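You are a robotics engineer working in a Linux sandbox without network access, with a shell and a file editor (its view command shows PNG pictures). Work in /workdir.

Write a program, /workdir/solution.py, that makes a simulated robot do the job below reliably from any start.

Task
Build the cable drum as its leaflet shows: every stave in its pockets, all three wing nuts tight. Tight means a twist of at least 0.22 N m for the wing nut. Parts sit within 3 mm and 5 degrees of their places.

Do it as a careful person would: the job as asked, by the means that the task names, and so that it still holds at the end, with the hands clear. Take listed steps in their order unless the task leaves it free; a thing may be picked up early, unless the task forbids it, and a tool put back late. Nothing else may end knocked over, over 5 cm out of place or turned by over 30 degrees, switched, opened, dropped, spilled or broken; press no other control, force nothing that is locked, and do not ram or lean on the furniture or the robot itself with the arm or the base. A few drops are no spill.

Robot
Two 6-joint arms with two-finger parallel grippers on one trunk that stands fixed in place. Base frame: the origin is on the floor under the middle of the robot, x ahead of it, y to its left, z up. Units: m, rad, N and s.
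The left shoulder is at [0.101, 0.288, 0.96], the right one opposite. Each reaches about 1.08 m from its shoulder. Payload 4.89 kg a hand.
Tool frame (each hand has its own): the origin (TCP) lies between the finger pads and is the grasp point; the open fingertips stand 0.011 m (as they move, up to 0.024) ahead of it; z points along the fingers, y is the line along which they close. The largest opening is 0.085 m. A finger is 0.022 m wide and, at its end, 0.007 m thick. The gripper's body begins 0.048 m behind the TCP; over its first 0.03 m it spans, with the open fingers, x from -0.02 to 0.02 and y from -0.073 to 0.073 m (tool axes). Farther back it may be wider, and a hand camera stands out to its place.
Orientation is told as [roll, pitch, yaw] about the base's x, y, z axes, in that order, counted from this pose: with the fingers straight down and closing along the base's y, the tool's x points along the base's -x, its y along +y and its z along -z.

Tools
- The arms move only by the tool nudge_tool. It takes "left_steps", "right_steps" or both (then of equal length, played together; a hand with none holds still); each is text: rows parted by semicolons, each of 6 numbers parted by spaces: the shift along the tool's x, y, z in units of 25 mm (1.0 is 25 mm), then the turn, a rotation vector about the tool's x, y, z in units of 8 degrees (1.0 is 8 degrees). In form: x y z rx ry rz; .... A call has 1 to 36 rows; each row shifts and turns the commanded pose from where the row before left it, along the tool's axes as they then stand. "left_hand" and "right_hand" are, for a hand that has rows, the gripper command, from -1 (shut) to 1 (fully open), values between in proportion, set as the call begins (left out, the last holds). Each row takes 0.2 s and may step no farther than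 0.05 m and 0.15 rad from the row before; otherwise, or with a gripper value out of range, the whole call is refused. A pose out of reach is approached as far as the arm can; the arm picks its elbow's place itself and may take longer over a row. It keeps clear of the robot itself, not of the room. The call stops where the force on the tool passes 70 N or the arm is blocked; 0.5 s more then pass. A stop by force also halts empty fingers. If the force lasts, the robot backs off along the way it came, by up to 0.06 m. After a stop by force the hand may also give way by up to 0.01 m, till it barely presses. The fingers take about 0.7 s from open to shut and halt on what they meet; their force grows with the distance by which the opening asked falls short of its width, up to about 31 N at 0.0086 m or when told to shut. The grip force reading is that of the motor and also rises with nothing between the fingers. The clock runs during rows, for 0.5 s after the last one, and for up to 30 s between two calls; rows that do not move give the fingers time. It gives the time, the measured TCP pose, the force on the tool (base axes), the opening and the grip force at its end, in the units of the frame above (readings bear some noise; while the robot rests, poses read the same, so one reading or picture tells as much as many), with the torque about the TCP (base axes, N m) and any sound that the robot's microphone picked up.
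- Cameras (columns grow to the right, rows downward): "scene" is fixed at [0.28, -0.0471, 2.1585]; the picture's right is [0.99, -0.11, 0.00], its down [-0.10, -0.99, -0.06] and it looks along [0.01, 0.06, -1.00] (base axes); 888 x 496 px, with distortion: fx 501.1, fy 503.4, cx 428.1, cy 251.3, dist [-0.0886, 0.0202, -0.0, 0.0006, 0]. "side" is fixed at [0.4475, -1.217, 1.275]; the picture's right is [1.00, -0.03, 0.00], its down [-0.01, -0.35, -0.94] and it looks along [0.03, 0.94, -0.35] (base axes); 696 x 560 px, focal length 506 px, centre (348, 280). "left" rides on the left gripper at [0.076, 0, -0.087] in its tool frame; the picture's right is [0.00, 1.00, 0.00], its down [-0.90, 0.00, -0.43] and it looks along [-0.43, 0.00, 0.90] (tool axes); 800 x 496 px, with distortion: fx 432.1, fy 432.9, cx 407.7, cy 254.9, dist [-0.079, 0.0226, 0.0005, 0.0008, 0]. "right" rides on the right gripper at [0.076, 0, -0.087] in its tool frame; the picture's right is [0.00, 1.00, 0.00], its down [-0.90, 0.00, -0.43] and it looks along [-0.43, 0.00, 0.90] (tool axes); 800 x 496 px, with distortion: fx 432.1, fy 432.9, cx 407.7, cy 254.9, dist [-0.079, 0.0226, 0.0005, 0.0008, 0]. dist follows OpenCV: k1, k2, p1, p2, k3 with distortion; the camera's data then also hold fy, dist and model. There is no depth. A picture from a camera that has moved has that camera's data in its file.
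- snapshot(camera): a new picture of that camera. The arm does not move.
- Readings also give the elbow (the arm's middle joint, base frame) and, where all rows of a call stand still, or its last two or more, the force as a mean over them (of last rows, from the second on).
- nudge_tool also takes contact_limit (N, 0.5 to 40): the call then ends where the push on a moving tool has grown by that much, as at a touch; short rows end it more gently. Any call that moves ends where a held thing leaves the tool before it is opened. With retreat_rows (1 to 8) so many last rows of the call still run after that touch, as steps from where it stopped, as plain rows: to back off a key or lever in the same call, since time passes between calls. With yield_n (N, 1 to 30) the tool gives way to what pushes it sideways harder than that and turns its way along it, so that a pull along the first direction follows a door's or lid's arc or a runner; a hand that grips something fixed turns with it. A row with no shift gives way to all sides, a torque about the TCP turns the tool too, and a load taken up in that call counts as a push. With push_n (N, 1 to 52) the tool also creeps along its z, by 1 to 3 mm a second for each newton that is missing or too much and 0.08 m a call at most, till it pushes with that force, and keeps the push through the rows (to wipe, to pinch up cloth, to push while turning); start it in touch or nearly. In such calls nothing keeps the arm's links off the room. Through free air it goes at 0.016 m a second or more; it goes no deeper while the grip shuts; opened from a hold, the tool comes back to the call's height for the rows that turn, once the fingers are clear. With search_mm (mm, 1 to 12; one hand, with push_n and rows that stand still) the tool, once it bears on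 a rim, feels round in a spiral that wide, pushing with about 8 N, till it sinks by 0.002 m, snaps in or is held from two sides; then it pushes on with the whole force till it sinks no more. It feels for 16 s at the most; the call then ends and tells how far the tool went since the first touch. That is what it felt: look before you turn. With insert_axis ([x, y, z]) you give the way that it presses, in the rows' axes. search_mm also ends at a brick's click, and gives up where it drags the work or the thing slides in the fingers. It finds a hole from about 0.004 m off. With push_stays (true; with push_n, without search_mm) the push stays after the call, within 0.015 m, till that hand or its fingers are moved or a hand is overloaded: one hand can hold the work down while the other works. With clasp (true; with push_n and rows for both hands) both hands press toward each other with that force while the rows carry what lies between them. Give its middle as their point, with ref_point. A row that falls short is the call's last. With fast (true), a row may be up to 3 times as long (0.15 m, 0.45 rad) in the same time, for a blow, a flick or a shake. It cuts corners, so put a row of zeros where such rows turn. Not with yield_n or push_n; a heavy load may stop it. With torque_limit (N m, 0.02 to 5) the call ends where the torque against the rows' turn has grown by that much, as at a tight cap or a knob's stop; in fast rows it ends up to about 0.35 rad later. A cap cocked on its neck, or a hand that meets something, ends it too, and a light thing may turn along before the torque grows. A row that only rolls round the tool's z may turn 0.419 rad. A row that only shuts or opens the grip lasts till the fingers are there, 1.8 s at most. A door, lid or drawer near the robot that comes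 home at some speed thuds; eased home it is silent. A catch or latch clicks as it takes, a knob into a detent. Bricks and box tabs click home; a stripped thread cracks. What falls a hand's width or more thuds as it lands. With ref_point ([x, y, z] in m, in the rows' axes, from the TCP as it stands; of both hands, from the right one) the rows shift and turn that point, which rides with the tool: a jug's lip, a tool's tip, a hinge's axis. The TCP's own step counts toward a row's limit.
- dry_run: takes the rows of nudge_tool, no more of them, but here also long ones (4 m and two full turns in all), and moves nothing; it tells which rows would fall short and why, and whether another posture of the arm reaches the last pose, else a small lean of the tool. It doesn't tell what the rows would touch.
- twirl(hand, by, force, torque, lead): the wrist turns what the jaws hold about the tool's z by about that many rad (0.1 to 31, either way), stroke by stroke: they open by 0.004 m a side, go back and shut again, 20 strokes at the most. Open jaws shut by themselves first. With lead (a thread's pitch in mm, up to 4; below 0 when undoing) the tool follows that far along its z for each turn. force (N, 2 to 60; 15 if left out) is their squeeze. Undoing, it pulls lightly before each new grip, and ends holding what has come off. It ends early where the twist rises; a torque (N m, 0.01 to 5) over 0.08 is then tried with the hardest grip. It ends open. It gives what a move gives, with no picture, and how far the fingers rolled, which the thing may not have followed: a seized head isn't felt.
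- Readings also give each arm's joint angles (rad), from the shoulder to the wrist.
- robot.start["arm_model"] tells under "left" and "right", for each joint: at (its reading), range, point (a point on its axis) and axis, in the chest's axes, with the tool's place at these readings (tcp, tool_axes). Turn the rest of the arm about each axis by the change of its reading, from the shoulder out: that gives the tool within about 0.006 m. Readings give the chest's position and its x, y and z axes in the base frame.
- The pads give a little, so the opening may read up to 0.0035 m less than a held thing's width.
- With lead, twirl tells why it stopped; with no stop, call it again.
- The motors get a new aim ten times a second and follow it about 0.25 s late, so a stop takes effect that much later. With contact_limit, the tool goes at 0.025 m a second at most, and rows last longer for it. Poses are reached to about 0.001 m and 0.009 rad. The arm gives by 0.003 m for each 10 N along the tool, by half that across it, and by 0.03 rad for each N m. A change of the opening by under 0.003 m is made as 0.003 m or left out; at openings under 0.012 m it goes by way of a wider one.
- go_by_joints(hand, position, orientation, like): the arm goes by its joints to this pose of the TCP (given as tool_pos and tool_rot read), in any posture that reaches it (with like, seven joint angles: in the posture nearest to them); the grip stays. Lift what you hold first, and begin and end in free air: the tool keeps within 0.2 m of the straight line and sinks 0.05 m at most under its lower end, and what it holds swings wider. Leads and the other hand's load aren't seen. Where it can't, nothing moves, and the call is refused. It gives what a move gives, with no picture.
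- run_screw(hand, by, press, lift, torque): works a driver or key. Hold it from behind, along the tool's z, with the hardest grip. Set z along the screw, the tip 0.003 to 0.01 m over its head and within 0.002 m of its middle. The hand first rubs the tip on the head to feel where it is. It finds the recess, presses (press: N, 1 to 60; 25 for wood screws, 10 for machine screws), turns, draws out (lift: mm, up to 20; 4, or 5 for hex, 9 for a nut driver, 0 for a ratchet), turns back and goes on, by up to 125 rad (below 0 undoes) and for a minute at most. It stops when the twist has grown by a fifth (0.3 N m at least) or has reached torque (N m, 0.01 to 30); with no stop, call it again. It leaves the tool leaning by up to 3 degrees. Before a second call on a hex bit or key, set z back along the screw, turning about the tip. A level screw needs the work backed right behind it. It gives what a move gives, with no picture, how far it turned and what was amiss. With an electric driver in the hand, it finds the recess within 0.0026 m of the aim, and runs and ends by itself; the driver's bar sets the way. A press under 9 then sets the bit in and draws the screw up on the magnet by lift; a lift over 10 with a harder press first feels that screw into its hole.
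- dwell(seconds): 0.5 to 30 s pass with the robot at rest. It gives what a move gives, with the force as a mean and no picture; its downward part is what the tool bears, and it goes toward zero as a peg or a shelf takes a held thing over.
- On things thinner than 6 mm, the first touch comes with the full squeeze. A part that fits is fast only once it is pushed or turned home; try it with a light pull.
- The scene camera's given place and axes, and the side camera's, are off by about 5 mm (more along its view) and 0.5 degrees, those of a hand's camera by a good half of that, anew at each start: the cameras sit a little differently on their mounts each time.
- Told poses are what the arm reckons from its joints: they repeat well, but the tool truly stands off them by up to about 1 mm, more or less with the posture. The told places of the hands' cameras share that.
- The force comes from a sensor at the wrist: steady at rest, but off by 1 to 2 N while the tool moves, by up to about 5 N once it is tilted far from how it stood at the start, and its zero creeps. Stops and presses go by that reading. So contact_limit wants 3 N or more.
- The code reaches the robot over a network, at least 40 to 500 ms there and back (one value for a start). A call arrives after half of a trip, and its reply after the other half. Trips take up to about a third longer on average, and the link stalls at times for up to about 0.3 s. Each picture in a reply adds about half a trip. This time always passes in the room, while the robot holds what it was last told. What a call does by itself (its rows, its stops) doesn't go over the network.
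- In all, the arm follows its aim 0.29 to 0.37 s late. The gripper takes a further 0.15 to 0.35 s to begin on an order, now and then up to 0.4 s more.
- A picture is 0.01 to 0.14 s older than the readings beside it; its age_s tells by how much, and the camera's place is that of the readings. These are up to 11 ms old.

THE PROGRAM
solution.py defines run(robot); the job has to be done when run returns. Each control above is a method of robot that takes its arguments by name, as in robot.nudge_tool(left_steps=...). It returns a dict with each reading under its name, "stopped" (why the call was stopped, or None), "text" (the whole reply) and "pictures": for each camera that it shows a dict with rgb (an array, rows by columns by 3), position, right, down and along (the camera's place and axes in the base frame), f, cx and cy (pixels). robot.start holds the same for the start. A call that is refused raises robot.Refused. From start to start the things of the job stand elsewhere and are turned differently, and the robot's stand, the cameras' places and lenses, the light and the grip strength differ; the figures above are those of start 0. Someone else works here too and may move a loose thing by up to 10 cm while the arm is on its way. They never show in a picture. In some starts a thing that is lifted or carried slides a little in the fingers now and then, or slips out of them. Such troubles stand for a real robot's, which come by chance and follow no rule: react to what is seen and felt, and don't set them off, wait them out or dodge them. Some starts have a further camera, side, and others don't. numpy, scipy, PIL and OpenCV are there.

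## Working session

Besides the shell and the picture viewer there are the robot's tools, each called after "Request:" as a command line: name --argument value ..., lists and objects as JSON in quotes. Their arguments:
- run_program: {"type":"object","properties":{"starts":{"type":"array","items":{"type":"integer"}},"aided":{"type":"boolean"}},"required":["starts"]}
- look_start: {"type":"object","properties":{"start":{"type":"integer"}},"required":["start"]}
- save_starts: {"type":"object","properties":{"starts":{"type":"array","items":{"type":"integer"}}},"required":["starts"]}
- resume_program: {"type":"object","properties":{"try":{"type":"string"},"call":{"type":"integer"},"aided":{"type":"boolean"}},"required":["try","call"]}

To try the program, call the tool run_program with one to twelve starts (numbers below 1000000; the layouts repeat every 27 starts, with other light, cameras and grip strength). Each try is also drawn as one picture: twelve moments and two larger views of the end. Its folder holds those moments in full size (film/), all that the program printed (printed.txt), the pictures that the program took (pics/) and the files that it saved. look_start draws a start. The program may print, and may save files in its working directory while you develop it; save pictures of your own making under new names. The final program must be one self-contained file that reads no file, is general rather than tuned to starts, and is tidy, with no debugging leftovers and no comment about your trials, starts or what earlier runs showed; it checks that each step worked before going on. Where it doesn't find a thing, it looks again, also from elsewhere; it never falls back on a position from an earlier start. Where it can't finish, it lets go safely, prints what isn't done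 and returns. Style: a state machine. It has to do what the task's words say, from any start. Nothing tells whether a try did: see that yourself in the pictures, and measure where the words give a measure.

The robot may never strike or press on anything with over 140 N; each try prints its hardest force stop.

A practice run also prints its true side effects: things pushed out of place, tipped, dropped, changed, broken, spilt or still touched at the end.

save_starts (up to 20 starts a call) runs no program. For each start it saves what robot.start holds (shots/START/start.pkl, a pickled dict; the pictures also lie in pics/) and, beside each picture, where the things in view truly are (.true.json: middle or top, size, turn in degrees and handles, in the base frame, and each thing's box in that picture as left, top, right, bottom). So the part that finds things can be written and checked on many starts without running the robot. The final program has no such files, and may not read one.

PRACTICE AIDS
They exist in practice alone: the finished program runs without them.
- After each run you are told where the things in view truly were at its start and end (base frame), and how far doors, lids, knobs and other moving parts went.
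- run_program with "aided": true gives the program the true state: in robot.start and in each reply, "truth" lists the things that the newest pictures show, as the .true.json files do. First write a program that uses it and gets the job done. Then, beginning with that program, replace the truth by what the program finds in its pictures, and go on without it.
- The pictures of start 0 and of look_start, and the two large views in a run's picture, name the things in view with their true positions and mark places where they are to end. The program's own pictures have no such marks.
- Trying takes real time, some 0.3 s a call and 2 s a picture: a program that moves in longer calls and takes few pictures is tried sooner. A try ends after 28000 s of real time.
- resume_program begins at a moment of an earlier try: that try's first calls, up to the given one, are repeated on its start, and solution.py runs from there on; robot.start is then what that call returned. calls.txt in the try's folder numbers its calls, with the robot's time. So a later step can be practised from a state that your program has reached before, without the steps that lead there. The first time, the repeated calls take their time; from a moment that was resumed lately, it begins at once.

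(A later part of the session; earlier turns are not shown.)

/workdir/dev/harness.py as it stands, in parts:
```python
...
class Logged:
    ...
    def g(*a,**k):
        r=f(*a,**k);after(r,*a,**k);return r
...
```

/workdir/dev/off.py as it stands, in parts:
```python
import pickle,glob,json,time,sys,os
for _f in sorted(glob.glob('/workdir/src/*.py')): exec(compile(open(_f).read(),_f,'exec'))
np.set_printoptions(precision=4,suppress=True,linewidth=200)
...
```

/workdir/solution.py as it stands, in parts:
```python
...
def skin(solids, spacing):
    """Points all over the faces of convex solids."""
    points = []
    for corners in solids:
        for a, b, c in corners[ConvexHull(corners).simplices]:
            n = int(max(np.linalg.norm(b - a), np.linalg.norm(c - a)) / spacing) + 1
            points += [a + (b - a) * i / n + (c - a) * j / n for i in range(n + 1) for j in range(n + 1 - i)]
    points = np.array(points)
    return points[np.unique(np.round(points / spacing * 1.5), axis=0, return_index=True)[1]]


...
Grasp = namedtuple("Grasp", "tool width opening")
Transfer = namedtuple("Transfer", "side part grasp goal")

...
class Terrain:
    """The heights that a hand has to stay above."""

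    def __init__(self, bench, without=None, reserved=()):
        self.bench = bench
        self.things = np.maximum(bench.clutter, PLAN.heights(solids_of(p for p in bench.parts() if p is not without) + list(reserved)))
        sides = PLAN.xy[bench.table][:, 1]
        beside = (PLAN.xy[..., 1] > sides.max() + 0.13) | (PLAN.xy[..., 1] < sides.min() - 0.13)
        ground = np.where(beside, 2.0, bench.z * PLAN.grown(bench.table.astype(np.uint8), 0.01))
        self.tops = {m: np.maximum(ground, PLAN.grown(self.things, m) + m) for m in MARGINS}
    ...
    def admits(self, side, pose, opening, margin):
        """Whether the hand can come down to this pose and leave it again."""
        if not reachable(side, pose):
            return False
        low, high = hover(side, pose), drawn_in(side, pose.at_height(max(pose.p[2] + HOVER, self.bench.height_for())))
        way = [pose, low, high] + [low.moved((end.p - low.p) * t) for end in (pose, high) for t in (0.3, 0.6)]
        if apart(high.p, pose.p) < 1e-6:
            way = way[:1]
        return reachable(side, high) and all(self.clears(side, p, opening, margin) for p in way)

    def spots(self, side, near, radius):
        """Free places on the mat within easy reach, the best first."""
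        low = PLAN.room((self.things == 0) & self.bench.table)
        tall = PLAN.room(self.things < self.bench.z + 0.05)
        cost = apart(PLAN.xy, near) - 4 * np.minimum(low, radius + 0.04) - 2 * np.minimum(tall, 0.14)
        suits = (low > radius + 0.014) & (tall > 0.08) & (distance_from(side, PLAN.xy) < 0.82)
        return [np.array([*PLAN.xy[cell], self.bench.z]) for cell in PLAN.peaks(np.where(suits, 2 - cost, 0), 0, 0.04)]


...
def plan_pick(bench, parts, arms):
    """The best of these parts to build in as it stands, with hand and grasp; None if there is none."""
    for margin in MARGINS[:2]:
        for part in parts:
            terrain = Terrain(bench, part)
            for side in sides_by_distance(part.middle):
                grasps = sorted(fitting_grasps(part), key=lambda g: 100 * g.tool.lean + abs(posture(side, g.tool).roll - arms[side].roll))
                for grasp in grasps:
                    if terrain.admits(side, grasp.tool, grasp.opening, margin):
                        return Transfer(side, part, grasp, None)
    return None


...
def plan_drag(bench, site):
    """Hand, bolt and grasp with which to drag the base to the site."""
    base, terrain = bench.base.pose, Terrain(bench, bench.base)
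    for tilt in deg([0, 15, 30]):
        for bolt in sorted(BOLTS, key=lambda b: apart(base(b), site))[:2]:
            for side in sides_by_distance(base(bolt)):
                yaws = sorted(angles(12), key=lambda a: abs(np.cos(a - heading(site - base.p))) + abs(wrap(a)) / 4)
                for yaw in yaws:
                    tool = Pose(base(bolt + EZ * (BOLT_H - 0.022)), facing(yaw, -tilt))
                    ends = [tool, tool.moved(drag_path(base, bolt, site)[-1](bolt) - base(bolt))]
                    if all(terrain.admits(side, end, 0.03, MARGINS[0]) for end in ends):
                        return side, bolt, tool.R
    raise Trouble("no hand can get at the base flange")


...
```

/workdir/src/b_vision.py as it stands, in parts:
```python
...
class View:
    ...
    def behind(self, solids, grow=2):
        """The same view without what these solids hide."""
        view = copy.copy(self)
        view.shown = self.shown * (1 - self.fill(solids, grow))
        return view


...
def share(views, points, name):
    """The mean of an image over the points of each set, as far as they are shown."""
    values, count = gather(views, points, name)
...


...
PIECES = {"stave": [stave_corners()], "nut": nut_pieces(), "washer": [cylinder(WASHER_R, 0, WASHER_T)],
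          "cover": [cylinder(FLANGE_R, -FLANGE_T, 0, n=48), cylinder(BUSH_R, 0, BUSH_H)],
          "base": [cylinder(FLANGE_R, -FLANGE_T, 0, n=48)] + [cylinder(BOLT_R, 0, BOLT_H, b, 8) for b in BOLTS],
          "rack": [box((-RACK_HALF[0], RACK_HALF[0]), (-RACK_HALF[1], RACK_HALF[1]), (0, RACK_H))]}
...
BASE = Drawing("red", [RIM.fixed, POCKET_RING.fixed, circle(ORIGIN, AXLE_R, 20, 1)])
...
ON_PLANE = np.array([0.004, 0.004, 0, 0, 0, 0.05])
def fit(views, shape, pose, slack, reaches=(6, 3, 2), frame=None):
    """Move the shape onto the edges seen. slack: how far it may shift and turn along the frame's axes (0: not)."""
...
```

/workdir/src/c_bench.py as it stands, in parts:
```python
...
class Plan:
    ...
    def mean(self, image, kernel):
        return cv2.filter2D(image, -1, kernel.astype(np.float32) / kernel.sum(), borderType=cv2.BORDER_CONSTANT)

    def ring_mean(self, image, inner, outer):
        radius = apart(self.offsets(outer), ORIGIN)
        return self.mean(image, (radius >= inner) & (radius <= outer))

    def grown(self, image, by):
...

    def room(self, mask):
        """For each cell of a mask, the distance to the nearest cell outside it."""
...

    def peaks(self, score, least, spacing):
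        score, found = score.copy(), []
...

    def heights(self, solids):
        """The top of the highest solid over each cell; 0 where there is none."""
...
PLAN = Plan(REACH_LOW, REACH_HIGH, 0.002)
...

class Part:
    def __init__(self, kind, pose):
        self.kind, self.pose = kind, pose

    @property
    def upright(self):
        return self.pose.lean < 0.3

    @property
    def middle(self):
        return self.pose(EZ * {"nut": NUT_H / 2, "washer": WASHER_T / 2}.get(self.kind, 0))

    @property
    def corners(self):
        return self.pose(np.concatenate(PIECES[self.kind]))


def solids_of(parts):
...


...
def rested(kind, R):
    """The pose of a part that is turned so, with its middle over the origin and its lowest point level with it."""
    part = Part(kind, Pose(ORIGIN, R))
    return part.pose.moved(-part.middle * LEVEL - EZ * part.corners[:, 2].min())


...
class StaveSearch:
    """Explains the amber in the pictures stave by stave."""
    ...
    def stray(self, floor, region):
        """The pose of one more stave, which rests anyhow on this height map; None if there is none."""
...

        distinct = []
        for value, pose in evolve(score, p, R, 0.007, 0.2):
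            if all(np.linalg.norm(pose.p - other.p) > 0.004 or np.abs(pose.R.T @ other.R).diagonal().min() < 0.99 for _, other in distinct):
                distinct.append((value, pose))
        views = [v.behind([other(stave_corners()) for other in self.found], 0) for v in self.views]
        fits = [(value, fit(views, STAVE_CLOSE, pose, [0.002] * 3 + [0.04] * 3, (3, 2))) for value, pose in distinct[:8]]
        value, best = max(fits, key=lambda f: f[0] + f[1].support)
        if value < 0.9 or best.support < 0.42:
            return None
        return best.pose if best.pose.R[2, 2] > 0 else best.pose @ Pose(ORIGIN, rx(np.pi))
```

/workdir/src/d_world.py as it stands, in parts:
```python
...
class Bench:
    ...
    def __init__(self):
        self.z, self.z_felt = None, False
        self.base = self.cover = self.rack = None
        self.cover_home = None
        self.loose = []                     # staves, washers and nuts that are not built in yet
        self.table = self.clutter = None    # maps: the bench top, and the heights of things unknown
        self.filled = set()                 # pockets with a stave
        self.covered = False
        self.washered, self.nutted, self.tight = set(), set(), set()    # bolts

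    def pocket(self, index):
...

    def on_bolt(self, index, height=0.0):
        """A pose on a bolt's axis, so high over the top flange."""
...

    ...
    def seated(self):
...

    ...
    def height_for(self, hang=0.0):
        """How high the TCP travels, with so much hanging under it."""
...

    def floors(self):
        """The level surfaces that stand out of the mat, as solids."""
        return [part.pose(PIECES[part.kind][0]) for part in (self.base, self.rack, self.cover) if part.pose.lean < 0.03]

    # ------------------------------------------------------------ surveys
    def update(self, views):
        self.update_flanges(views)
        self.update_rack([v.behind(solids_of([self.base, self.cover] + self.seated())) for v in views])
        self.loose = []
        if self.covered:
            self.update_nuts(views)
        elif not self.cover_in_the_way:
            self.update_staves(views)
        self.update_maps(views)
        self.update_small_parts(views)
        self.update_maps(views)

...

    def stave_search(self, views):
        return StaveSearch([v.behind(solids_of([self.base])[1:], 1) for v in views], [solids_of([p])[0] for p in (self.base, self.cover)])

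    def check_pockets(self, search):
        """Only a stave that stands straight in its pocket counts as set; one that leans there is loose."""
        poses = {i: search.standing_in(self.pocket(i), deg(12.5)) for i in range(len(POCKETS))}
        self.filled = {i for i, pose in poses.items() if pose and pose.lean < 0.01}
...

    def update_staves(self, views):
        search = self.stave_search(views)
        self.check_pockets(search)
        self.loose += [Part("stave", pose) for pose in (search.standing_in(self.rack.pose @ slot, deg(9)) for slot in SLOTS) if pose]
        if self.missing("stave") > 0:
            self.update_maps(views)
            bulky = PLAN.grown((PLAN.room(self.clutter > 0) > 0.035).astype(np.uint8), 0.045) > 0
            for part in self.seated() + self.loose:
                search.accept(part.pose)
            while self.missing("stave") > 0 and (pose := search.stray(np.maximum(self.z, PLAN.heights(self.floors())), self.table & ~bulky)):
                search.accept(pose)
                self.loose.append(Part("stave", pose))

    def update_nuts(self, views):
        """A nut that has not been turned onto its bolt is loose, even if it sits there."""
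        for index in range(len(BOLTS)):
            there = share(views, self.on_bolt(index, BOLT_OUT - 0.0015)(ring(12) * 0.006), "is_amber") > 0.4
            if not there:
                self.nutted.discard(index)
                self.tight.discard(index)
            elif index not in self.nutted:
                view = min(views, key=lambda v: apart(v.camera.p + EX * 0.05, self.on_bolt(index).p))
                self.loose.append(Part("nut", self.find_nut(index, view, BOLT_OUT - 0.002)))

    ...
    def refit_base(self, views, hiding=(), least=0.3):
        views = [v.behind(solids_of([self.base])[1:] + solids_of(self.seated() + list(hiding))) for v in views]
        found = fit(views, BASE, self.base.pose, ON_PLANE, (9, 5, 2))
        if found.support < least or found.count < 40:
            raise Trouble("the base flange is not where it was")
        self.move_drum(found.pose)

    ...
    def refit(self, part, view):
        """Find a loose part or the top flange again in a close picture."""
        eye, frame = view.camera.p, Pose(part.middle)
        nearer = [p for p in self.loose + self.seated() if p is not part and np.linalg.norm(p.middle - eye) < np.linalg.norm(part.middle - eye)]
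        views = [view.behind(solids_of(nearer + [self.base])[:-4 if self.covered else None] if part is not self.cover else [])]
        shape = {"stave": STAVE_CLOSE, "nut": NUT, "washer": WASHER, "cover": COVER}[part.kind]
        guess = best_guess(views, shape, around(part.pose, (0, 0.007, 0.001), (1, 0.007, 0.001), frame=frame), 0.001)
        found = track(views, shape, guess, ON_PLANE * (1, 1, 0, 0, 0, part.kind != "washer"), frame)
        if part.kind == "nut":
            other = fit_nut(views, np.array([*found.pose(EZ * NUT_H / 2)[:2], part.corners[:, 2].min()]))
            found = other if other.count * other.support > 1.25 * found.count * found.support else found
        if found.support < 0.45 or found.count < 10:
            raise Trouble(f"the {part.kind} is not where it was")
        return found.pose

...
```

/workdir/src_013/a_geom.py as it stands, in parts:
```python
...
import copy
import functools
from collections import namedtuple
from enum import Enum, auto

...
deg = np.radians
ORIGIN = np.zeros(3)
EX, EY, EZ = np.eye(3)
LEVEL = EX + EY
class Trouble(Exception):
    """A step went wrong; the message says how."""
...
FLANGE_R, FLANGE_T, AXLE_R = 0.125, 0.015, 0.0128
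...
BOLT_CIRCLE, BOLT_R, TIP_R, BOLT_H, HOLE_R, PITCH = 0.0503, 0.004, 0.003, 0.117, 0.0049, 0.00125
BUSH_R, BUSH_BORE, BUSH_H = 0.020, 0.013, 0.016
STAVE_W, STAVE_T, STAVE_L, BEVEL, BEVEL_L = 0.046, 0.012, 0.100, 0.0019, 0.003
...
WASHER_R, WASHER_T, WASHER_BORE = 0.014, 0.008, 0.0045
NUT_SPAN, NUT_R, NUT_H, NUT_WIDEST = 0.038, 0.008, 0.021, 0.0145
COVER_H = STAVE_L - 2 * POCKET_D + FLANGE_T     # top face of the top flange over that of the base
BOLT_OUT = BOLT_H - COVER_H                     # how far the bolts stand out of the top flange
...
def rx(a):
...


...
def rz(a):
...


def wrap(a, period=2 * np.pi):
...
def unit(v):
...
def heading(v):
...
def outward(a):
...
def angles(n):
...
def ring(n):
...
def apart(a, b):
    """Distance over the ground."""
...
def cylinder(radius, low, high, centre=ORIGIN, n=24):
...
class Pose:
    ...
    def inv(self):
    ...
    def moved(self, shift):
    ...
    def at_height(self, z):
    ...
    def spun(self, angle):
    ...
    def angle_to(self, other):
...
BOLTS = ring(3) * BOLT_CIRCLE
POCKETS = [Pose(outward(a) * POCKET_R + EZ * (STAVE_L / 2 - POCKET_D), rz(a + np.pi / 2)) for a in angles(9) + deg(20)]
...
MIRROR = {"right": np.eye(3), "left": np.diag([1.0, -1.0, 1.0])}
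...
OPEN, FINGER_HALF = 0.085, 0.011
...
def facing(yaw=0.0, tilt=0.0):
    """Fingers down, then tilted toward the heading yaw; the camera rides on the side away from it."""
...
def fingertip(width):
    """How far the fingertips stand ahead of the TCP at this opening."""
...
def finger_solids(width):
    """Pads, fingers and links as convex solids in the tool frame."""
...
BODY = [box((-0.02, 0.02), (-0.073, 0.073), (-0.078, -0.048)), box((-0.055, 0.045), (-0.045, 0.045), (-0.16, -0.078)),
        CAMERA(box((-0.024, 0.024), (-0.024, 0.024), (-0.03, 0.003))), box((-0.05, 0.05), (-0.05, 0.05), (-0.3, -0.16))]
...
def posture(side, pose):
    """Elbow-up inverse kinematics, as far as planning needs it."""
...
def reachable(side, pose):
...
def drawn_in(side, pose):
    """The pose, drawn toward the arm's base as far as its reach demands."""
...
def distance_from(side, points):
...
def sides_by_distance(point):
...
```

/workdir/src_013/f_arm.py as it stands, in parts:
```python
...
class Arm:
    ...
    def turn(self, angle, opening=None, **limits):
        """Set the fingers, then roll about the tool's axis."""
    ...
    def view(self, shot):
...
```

```bash
cd /workdir && cat > src/e_plan.py <<'E'


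# ---------------------------------------------------------------- planning grasps and places
def skin(solids, spacing):
    """Points all over the faces of convex solids."""
    points = []
    for corners in solids:
        for a, b, c in corners[ConvexHull(corners).simplices]:
            n = int(max(np.linalg.norm(b - a), np.linalg.norm(c - a)) / spacing) + 1
            points += [a + (b - a) * i / n + (c - a) * j / n for i in range(n + 1) for j in range(n + 1 - i)]
    points = np.array(points)
    return points[np.unique(np.round(points / spacing * 1.5), axis=0, return_index=True)[1]]


BODY_SKIN = skin(BODY, 0.01)
WRIST_SKIN = 0.065 * np.concatenate([ring(12) * np.cos(a) - EZ * np.sin(a) for a in deg([0, 25, 50, 80])])
MARGINS = (0.008, 0.004, 0.0015)
HOVER = 0.045
Grasp = namedtuple("Grasp", "tool width opening slack", defaults=[0.004])   # slack: how much narrower the part may prove
Transfer = namedtuple("Transfer", "side part grasp goal")                   # without a goal the part is built in


@functools.lru_cache(maxsize=None)
def finger_skin(opening):
    return skin(finger_solids(opening), 0.004)


def lifted(pose, by):
    """The tool pose moved up in the plane of the pads."""
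    return pose.moved(unit(EZ - pose.R[2, 1] * pose.R[:, 1]) * by)


def hover(side, pose):
    return drawn_in(side, lifted(pose, HOVER))


class Terrain:
    """The heights that a hand has to stay above."""

    def __init__(self, bench, without=None, reserved=()):
        self.bench, self.height = bench, bench.height_for()
        parts = [part for part in bench.parts() if part is not without]
        floors = PLAN.heights([solids_of([part])[0] for part in parts if part.is_floor])
        others = [solid for part in parts for solid in solids_of([part])[part.is_floor:]]
        others = np.maximum(bench.clutter, PLAN.heights(others + list(reserved)))
        self.things = np.maximum(floors, others)
        sides = PLAN.xy[bench.table][:, 1]
        beside = (PLAN.xy[..., 1] > sides.max() + 0.13) | (PLAN.xy[..., 1] < sides.min() - 0.13)
        ground = np.where(beside, 2.0, bench.z * PLAN.grown(bench.table.astype(np.uint8), 0.01))
        self.tops = {m: np.max([ground, PLAN.grown(floors, m), PLAN.grown(others, m) + m], axis=0) for m in MARGINS}

    def clears(self, side, pose, opening, margin):
        wrists = (posture(side, pose).wrists[:, None] + WRIST_SKIN).reshape(-1, 3)
        points = np.r_[pose(finger_skin(round(opening, 3))), pose(BODY_SKIN) - EZ * 0.01, wrists]
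        return (points[:, 2] > self.tops[margin][PLAN.index(points)] - 0.0015).all()

    def admits(self, side, pose, opening, margin):
        """Whether the hand can come down to this pose and leave it again."""
        if not reachable(side, pose) or not self.clears(side, pose, opening, margin):
            return False
        low = hover(side, pose)
        high = drawn_in(side, low.at_height(max(low.p[2], self.height)))
        way = [low, high] + [low.moved((end.p - low.p) * t) for end in (pose, high) for t in (0.3, 0.6)]
        return reachable(side, high) and all(self.clears(side, p, opening, margin) for p in way if apart(p.p, pose.p) > 1e-4)

    def spots(self, side, near, radius):
        """Free places on the mat within easy reach, the best first."""
        low = PLAN.room((self.things == 0) & self.bench.table)
        tall = PLAN.room(self.things < self.bench.z + 0.05)
        cost = apart(PLAN.xy, near) - 4 * np.minimum(low, radius + 0.04) - 2 * np.minimum(tall, 0.14)
        suits = (low > radius + 0.014) & (tall > 0.08) & (distance_from(side, PLAN.xy) < 0.82)
        return [np.array([*PLAN.xy[cell], self.bench.z]) for cell in PLAN.peaks(np.where(suits, 2 - cost, 0), 0, 0.04)]


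def low_grasp(point, axis, tilt, width, play=0.012):
    """Close along this axis on a point, with the pads' lowest corner 7 mm under it."""
    inset = np.interp(abs(tilt), deg([0, 30, 45, 60]), [FINGER_HALF, 0.007, 0.00535, 0.00406])
    back = (0.007 - inset * np.sin(abs(tilt))) / np.cos(tilt)
    R = rz(heading(axis) - np.pi / 2) @ rx(np.arcsin(axis[2])) @ facing(0, tilt)
    return Grasp(Pose(point - R @ (np.sign(tilt) * (FINGER_HALF - inset), 0, fingertip(width) - back), R), width, width + play)


def fitting_grasps(part):
    """Grasps from above, in which the part can be built in."""
    if part.kind == "cover":
        grasps = [low_grasp(EZ * 0.0095, outward(deg(90 + a) - part.pose.yaw), deg(t), 2 * BUSH_R, 0.02)
                  for t in (0, 20) for a in (0, 30, -30, 60, -60)]
    elif not part.upright:
        grasps = []
    elif part.kind == "washer":
        grasps = [low_grasp(EZ * WASHER_T, axis, 0, 2 * WASHER_R) for axis in ring(12)]
    elif part.kind == "nut":
        grasps = [low_grasp(EZ * 0.0115, axis, 0, NUT_SPAN) for axis in ring(2)]
    else:
        grasps = [Grasp(Pose((aside, 0, STAVE_L / 2 + up), facing(a, deg(t))), STAVE_T, opening)
                  for up, opening, asides in ((0, 0.03, [0]), (0.008, 0.021, [0, 0.012, -0.012])) for aside in asides
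                  for t in (0, 7, -7, 14, -14) for a in angles(2)]
    return [grasp._replace(tool=part.pose @ grasp.tool) for grasp in grasps]


def carrying_grasps(part):
    """Any grasps of a loose part, the safest first."""
    pose, lowest = part.pose, part.corners[:, 2].min() + 0.008

    def low(points, axes, tilts, width):
        return [low_grasp(np.maximum(p, (-np.inf, -np.inf, lowest)), s * axis, deg(t), width)
                for p in points for t in tilts for axis in axes for s in (1, -1)]

    def level(axis):
        return [unit(axis * LEVEL)] if abs(axis[2]) < 0.35 else []

    if part.kind == "washer":
        return low([pose.p], ring(18)[:9], (0, -15, -25, -35, -45, 20, -55), 2 * WASHER_R)
    if part.kind == "nut":
        by_tips = low([pose(EZ * NUT_WIDEST) * (1, 1, part.upright)], level(pose.R[:, 0]), (0, -50, -60, 30, 40, -15, 15, -30, -40), NUT_SPAN)
        narrow = [g._replace(tool=g.tool @ Pose(EX * shift), opening=NUT_SPAN + 0.007) for g in by_tips[:2] for shift in (0, 0.006, -0.006)]
        by_hub = low([pose(EZ * 0.005)], level(pose.R[:, 1]), (0, -25, 25, -45), 2 * NUT_R)
        by_ends = low([part.middle], level(pose.R[:, 2]), (0, -20, 20, -40), NUT_H)
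        return by_tips + narrow + by_hub + [g._replace(slack=0.012) for g in by_ends]
    points = [pose(EZ * along) for along in (0, 0.02, -0.02, 0.035, -0.035)]
    grasps = [grasp for axis, width in zip(pose.R.T, (STAVE_W, STAVE_T)) if abs(axis[2]) < 0.75
              for grasp in low(points, [axis], (0, -45, -55, 35, -20, 20, -35, 45), width)]
    grasps = [g for g in grasps if g.tool.inv()(part.corners)[:, 2].min() > -0.04]
    return [g._replace(tool=lifted(g.tool, by)) for by in (0, 0.003) for g in grasps]


def rests(part):
    """The ways in which a part may be put down, in ranks: as it is built in, lying, and as it is."""
    ranks = {"washer": [[rx(0)]],
             "nut": [[rx(0)], [rx(deg(90)), rx(deg(-90))], [part.pose.R]],
             "stave": [[rx(0), rx(np.pi)], [turn(deg(a)) for turn in (rx, ry) for a in (90, -90)]]}[part.kind]
    return [[rested(part.kind, R) for R in rank] for rank in ranks]


def within(grasp, part, rank):
    """Those of the rests into which the part can be put in this grasp, with the hand off the bench."""
    def stays_off(tool):
        return tool.R[2, 2] < -0.45 and tool(finger_skin(grasp.width))[:, 2].min() > -0.0005 and tool(BODY_SKIN)[:, 2].min() > 0.01

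    return [rest for rest in rank if stays_off(rest @ part.pose.inv() @ grasp.tool)]


def untried(bench, grasps):
    return [g for g in grasps if all(np.linalg.norm(g.tool.p - t.p) > 0.004 or g.tool.angle_to(t) > 0.1 for t in bench.failed_grasps)]


def plan_pick(bench, parts, arms):
    """The best of these parts to build in as it stands, with hand and grasp; None if there is none."""
    for margin in MARGINS[:3 if parts and parts[0].kind == "stave" else 2]:
        for part in parts:
            terrain = Terrain(bench, part)
            for side in sides_by_distance(part.middle):
                def cost(grasp):
                    tilt = np.arccos(min(1.0, -grasp.tool.R[:, 2] @ part.pose.R[:, 2]))
                    return 100 * tilt - 5000 * grasp.opening + abs(posture(side, grasp.tool).roll - arms[side].roll)

                for grasp in sorted(untried(bench, fitting_grasps(part)), key=cost):
                    if terrain.admits(side, grasp.tool, grasp.opening, margin):
                        return Transfer(side, part, grasp, None)
    return None


def placings(terrain, side, part, grasp, rank):
    """Yields poses on free spots of the mat in which the hand can leave the part, the best first."""
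    def awkwardness(goal):
        q = posture(side, goal @ hand)
        return abs(q.roll - roll) + 2 * abs(q.bend - np.pi / 2) + 2 * max(q.pitch, 0)

    hand, roll = part.pose.inv() @ grasp.tool, posture(side, grasp.tool).roll
    for rest in within(grasp, part, rank):
        for spot in terrain.spots(side, part.middle, apart(Part(part.kind, rest).corners, ORIGIN).max()):
            for goal in sorted((Pose(spot, rz(a)) @ rest for a in angles(16)), key=awkwardness):
                if terrain.admits(side, goal @ hand, grasp.opening, MARGINS[0]):
                    yield goal


def plan_staging(bench, part, reserved=()):
    """How to bring a part to a free spot: standing it up if that can be done in one go, else a step toward that."""
    here, there, ranks = Terrain(bench, part), Terrain(bench, part, reserved), rests(part)

    def handy(side, staged, rank):
        """Whether the next step can be taken from there."""
        grasps = fitting_grasps(staged) or (g for g in carrying_grasps(staged) if any(within(g, staged, r) for r in ranks[:rank]))
        return any(there.admits(side, g.tool, g.opening, MARGINS[0]) for g in grasps)

    grasps = untried(bench, carrying_grasps(part))
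    for margins in (MARGINS[:2], MARGINS[2:]):
        for rank, margin, side in itertools.product(range(len(ranks)), margins, sides_by_distance(part.middle)):
            usable = (g for g in grasps if here.admits(side, g.tool, g.opening, margin) and within(g, part, ranks[rank]))
            for grasp in itertools.islice(usable, 12):
                for goal in itertools.islice(placings(there, side, part, grasp, ranks[rank]), 40):
                    if handy(side, Part(part.kind, goal), rank):
                        return Transfer(side, part, grasp, goal)
    return None


def plan_clearing(bench, site):
    """Plan to move a part off a flange, out of the base's way, or from where the drum would shut it in; None if none needs it."""
    way = np.linspace(bench.base.middle, site, 12)
    reserved = [cylinder(FLANGE_R, 0, COVER_H, site)] + [cylinder(FLANGE_R + 0.01, -FLANGE_T, 0, p) for p in way]
    for part in sorted(bench.loose, key=lambda p: (-round(p.middle[2], 2), apart(p.middle, site))):
        on_cover = apart(part.middle, bench.cover.middle) < FLANGE_R + 0.01
        near = apart(part.middle, site) < FLANGE_R + (0.05 if part.kind == "washer" else 0.075)
        in_the_way = apart(way, part.middle).min() < FLANGE_R + 0.032 < apart(way[0], part.middle) + 0.002
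        if (on_cover or near or in_the_way) and not (part.kind == "stave" and part.upright):
            if transfer := plan_staging(bench, part, reserved):
                return transfer
    return None


def building_site(bench):
    """Where to drag the base so that both hands reach all round it; None if it stands well."""
    others = np.maximum(bench.clutter, PLAN.heights(solids_of([bench.cover, bench.rack])))
    shortfall = np.max([*(distance_from(side, PLAN.xy) - 0.82 for side in MIRROR),
                        FLANGE_R - 0.006 - PLAN.room(bench.table), FLANGE_R + 0.006 - PLAN.room(others == 0)], axis=0)
    if shortfall[PLAN.index(bench.base.middle)] <= max(0, shortfall.min() + 0.006) + (0.02 if bench.filled else 0):
        return None
    cost = np.maximum(shortfall, -0.012) + 0.02 * apart(PLAN.xy, bench.base.middle) - 0.05 * PLAN.room(bench.table)
    return np.array([*PLAN.xy[np.unravel_index(cost.argmin(), PLAN.shape)], bench.base.middle[2]])


def drag_path(base, handle, site):
    """The base's poses as it is dragged by a point of a bolt: it slides along and turns after the bolt."""
    count = int(np.ceil(apart(base.p, site) / 0.014))
    step, poses = (site - base.p) / count, [base]
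    for _ in range(count):
        poses.append(poses[-1].moved(step).spun(np.cross(poses[-1].R @ handle, step)[2] / 0.088 ** 2))
    return poses


def plan_drag(bench, site):
    """Hand, point of a bolt and turn of the tool with which to drag the base to the site."""
    base, terrain = bench.base.pose, Terrain(bench, bench.base)
    handles = sorted(BOLTS + EZ * (BOLT_H + (0.007 if bench.filled else -0.02)), key=lambda h: apart(base(h), site))
    yaws = sorted(angles(12), key=lambda a: abs(np.cos(a - heading(site - base.p))) + abs(wrap(a)) / 4)
    for tilt, handle in itertools.product(deg([0, 15, 30]), handles[:2]):
        for side, yaw in itertools.product(sides_by_distance(base(handle)), yaws):
            R = facing(yaw, -tilt)
            if all(terrain.admits(side, Pose(end(handle), R), 0.03, MARGINS[1]) for end in (base, drag_path(base, handle, site)[-1])):
                return side, handle, R
    raise Trouble("no hand can get at the base flange")
E
python3 - <<'E'
import re
def sub(f,a,b):
    s=open('/workdir/src/'+f).read();assert s.count(a)==1,(f,a,s.count(a));open('/workdir/src/'+f,'w').write(s.replace(a,b))
sub('a_geom.py','import functools\n','import functools\nimport itertools\n')
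sub('c_bench.py','''class Part:
    def __init__(self, kind, pose):
        self.kind, self.pose = kind, pose

    @property
    def upright(self):
        return self.pose.lean < 0.3

    @property
    def middle(self):
        return self.pose(EZ * {"nut": NUT_H / 2, "washer": WASHER_T / 2}.get(self.kind, 0))
''','''MIDDLE_H = {"nut": NUT_H / 2, "washer": WASHER_T / 2}


class Part:
    def __init__(self, kind, pose):
        self.kind = kind
        self.pose = pose @ Pose(ORIGIN, rx(np.pi)) if kind == "stave" and pose.R[2, 2] < 0 else pose    # its ends are alike

    @property
    def upright(self):
        return self.pose.R[2, 2] > 0.95

    @property
    def is_floor(self):
        """Whether its first piece has a level top on which things may lie."""
        return self.kind in ("base", "rack", "cover") and bool(self.pose.lean < 0.03)

    @property
    def middle(self):
        return self.pose(EZ * MIDDLE_H.get(self.kind, 0))
''')
sub('c_bench.py','''    part = Part(kind, Pose(ORIGIN, R))
    return part.pose.moved(-part.middle * LEVEL - EZ * part.corners[:, 2].min())
''','''    return Pose(-R[:, 2] * MIDDLE_H.get(kind, 0) * LEVEL - EZ * (np.concatenate(PIECES[kind]) @ R[2]).min(), R)
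''')
sub('c_bench.py','''        if value < 0.9 or best.support < 0.42:
            return None
        return best.pose if best.pose.R[2, 2] > 0 else best.pose @ Pose(ORIGIN, rx(np.pi))
''','''        return best.pose if value > 0.9 and best.support > 0.42 else None
''')
sub('d_world.py','''        self.table = self.clutter = None    # maps: the bench top, and the heights of things unknown
''','''        self.table = self.clutter = None    # maps: the bench top, and the heights of things unknown
        self.fixtures = None                # map: the bulky things that stood there from the beginning
        self.failed_grasps = []
''')
sub('d_world.py','''        self.washered, self.nutted, self.tight = set(), set(), set()    # bolts
''','''        self.washered, self.nutted, self.snug, self.tight = set(), set(), set(), set()      # bolts
''')
sub('d_world.py','''    def floors(self):
        """The level surfaces that stand out of the mat, as solids."""
        return [part.pose(PIECES[part.kind][0]) for part in (self.base, self.rack, self.cover) if part.pose.lean < 0.03]

''','''    @property
    def progress(self):
        return self.covered + sum(map(len, (self.filled, self.washered, self.nutted, self.snug, self.tight)))

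    def next_pocket(self):
        """The staves go in side by side, beginning on the robot's right."""
        vacant = [i for i in range(len(POCKETS)) if i not in self.filled and all(apart(p.middle, self.pocket(i).p) > 0.025 for p in self.loose)]
        if not vacant:
            raise Trouble("the pockets are blocked")
        return min(vacant, key=lambda i: ((i - 1) % len(POCKETS) not in self.filled, self.pocket(i).p[1]))

''')
sub('d_world.py','''        if self.covered:
            self.update_nuts(views)
''','''        if self.covered:
            self.update_bolts(views)
''')
sub('d_world.py','''    def stave_search(self, views):
        return StaveSearch([v.behind(solids_of([self.base])[1:], 1) for v in views], [solids_of([p])[0] for p in (self.base, self.cover)])

    def check_pockets(self, search):
        """Only a stave that stands straight in its pocket counts as set; one that leans there is loose."""
        poses''','''    def update_staves(self, views):
        """Only a stave that stands straight in its pocket counts as set; one that leans there is loose."""
        search = StaveSearch([v.behind(solids_of([self.base])[1:], 1) for v in views], [solids_of([p])[0] for p in (self.base, self.cover)])
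        poses''')
sub('d_world.py','''
    def update_staves(self, views):
        search = self.stave_search(views)
        self.check_pockets(search)
''','')
sub('d_world.py','''            bulky = PLAN.grown((PLAN.room(self.clutter > 0) > 0.035).astype(np.uint8), 0.045) > 0
''','''            floor = np.maximum(self.z, PLAN.heights([solids_of([part])[0] for part in self.parts() if part.is_floor]))
''')
sub('d_world.py','search.stray(np.maximum(self.z, PLAN.heights(self.floors())), self.table & ~bulky)','search.stray(floor, self.table & ~self.fixtures)')
sub('d_world.py','''    def update_nuts(self, views):
        """A nut that has not been turned onto its bolt is loose, even if it sits there."""
        for index in range(len(BOLTS)):
            there = share(views, self.on_bolt(index, BOLT_OUT - 0.0015)(ring(12) * 0.006), "is_amber") > 0.4
            if not there:
                self.nutted.discard(index)
                self.tight.discard(index)
''','''    def update_bolts(self, views):
        """A nut that has not been turned onto its bolt is loose, even if it sits there."""
        for index in range(len(BOLTS)):
            if share(views, self.on_bolt(index, WASHER_T)(ring(12) * 0.011), "is_wood") > 0.7:
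                self.washered.discard(index)
            if share(views, self.on_bolt(index, BOLT_OUT - 0.0015)(ring(12) * 0.006), "is_amber") < 0.4:
                for done in (self.nutted, self.snug, self.tight):
                    done.discard(index)
''')
sub('d_world.py','''.astype(np.float32)

    # ------------------------------------------------------------ close looks''','''.astype(np.float32)
        if self.fixtures is None:
            self.fixtures = unknown & (PLAN.grown((PLAN.room(unknown) > 0.035).astype(np.uint8), 0.06) > 0)

    # ------------------------------------------------------------ close looks''')
sub('d_world.py','''found = fit(views, BASE, self.base.pose, ON_PLANE, (9, 5, 2))''','''found = fit(views, BASE, self.base.pose, (0.004, 0.004, 0.001, 0, 0, 0.05), (9, 5, 2))''')
sub('d_world.py','''        eye, frame = view.camera.p, Pose(part.middle)
        nearer = [p for p in self.loose + self.seated() if p is not part and np.linalg.norm(p.middle - eye) < np.linalg.norm(part.middle - eye)]
        views = [view.behind(solids_of(nearer + [self.base])[:-4 if self.covered else None] if part is not self.cover else [])]
''','''        eye, frame = view.camera.p, Pose(part.middle)
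        views = [view.behind([solid for solid in solids_of(p for p in self.parts() if p is not part)
                              if solid[:, 2].max() > frame.p[2] and np.linalg.norm(solid.mean(0) - eye) < np.linalg.norm(frame.p - eye)])]
''')
E
sed -n 95,125p src/d_world.py
```

```text
        if not self.z_felt:
            self.z = base.p[2] - FLANGE_T
        if self.filled and apart(base.p, self.base.middle) < 0.006:
            self.refit_bolts(views)
        else:
            self.base, self.filled = Part("base", base.at_height(self.z + FLANGE_T)), set()
            self.refit_base(views, least=0.2)

    def update_rack(self, views):
        rack = find_rack(views, self.z, self.rack and self.rack.pose.at_height(self.z))
        if rack is None and self.rack is None:
            raise Trouble("the stave rack is not in sight")
        self.rack = Part("rack", rack or self.rack.pose)

    def update_staves(self, views):
        """Only a stave that stands straight in its pocket counts as set; one that leans there is loose."""
        search = StaveSearch([v.behind(solids_of([self.base])[1:], 1) for v in views], [solids_of([p])[0] for p in (self.base, self.cover)])
        poses = {i: search.standing_in(self.pocket(i), deg(12.5)) for i in range(len(POCKETS))}
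        self.filled = {i for i, pose in poses.items() if pose and pose.lean < 0.01}
        self.loose += [Part("stave", pose) for i, pose in poses.items() if pose and i not in self.filled]
        self.loose += [Part("stave", pose) for pose in (search.standing_in(self.rack.pose @ slot, deg(9)) for slot in SLOTS) if pose]
        if self.missing("stave") > 0:
            self.update_maps(views)
            floor = np.maximum(self.z, PLAN.heights([solids_of([part])[0] for part in self.parts() if part.is_floor]))
            for part in self.seated() + self.loose:
                search.accept(part.pose)
            while self.missing("stave") > 0 and (pose := search.stray(floor, self.table & ~self.fixtures)):
                search.accept(pose)
                self.loose.append(Part("stave", pose))

    def update_bolts(self, views):
```

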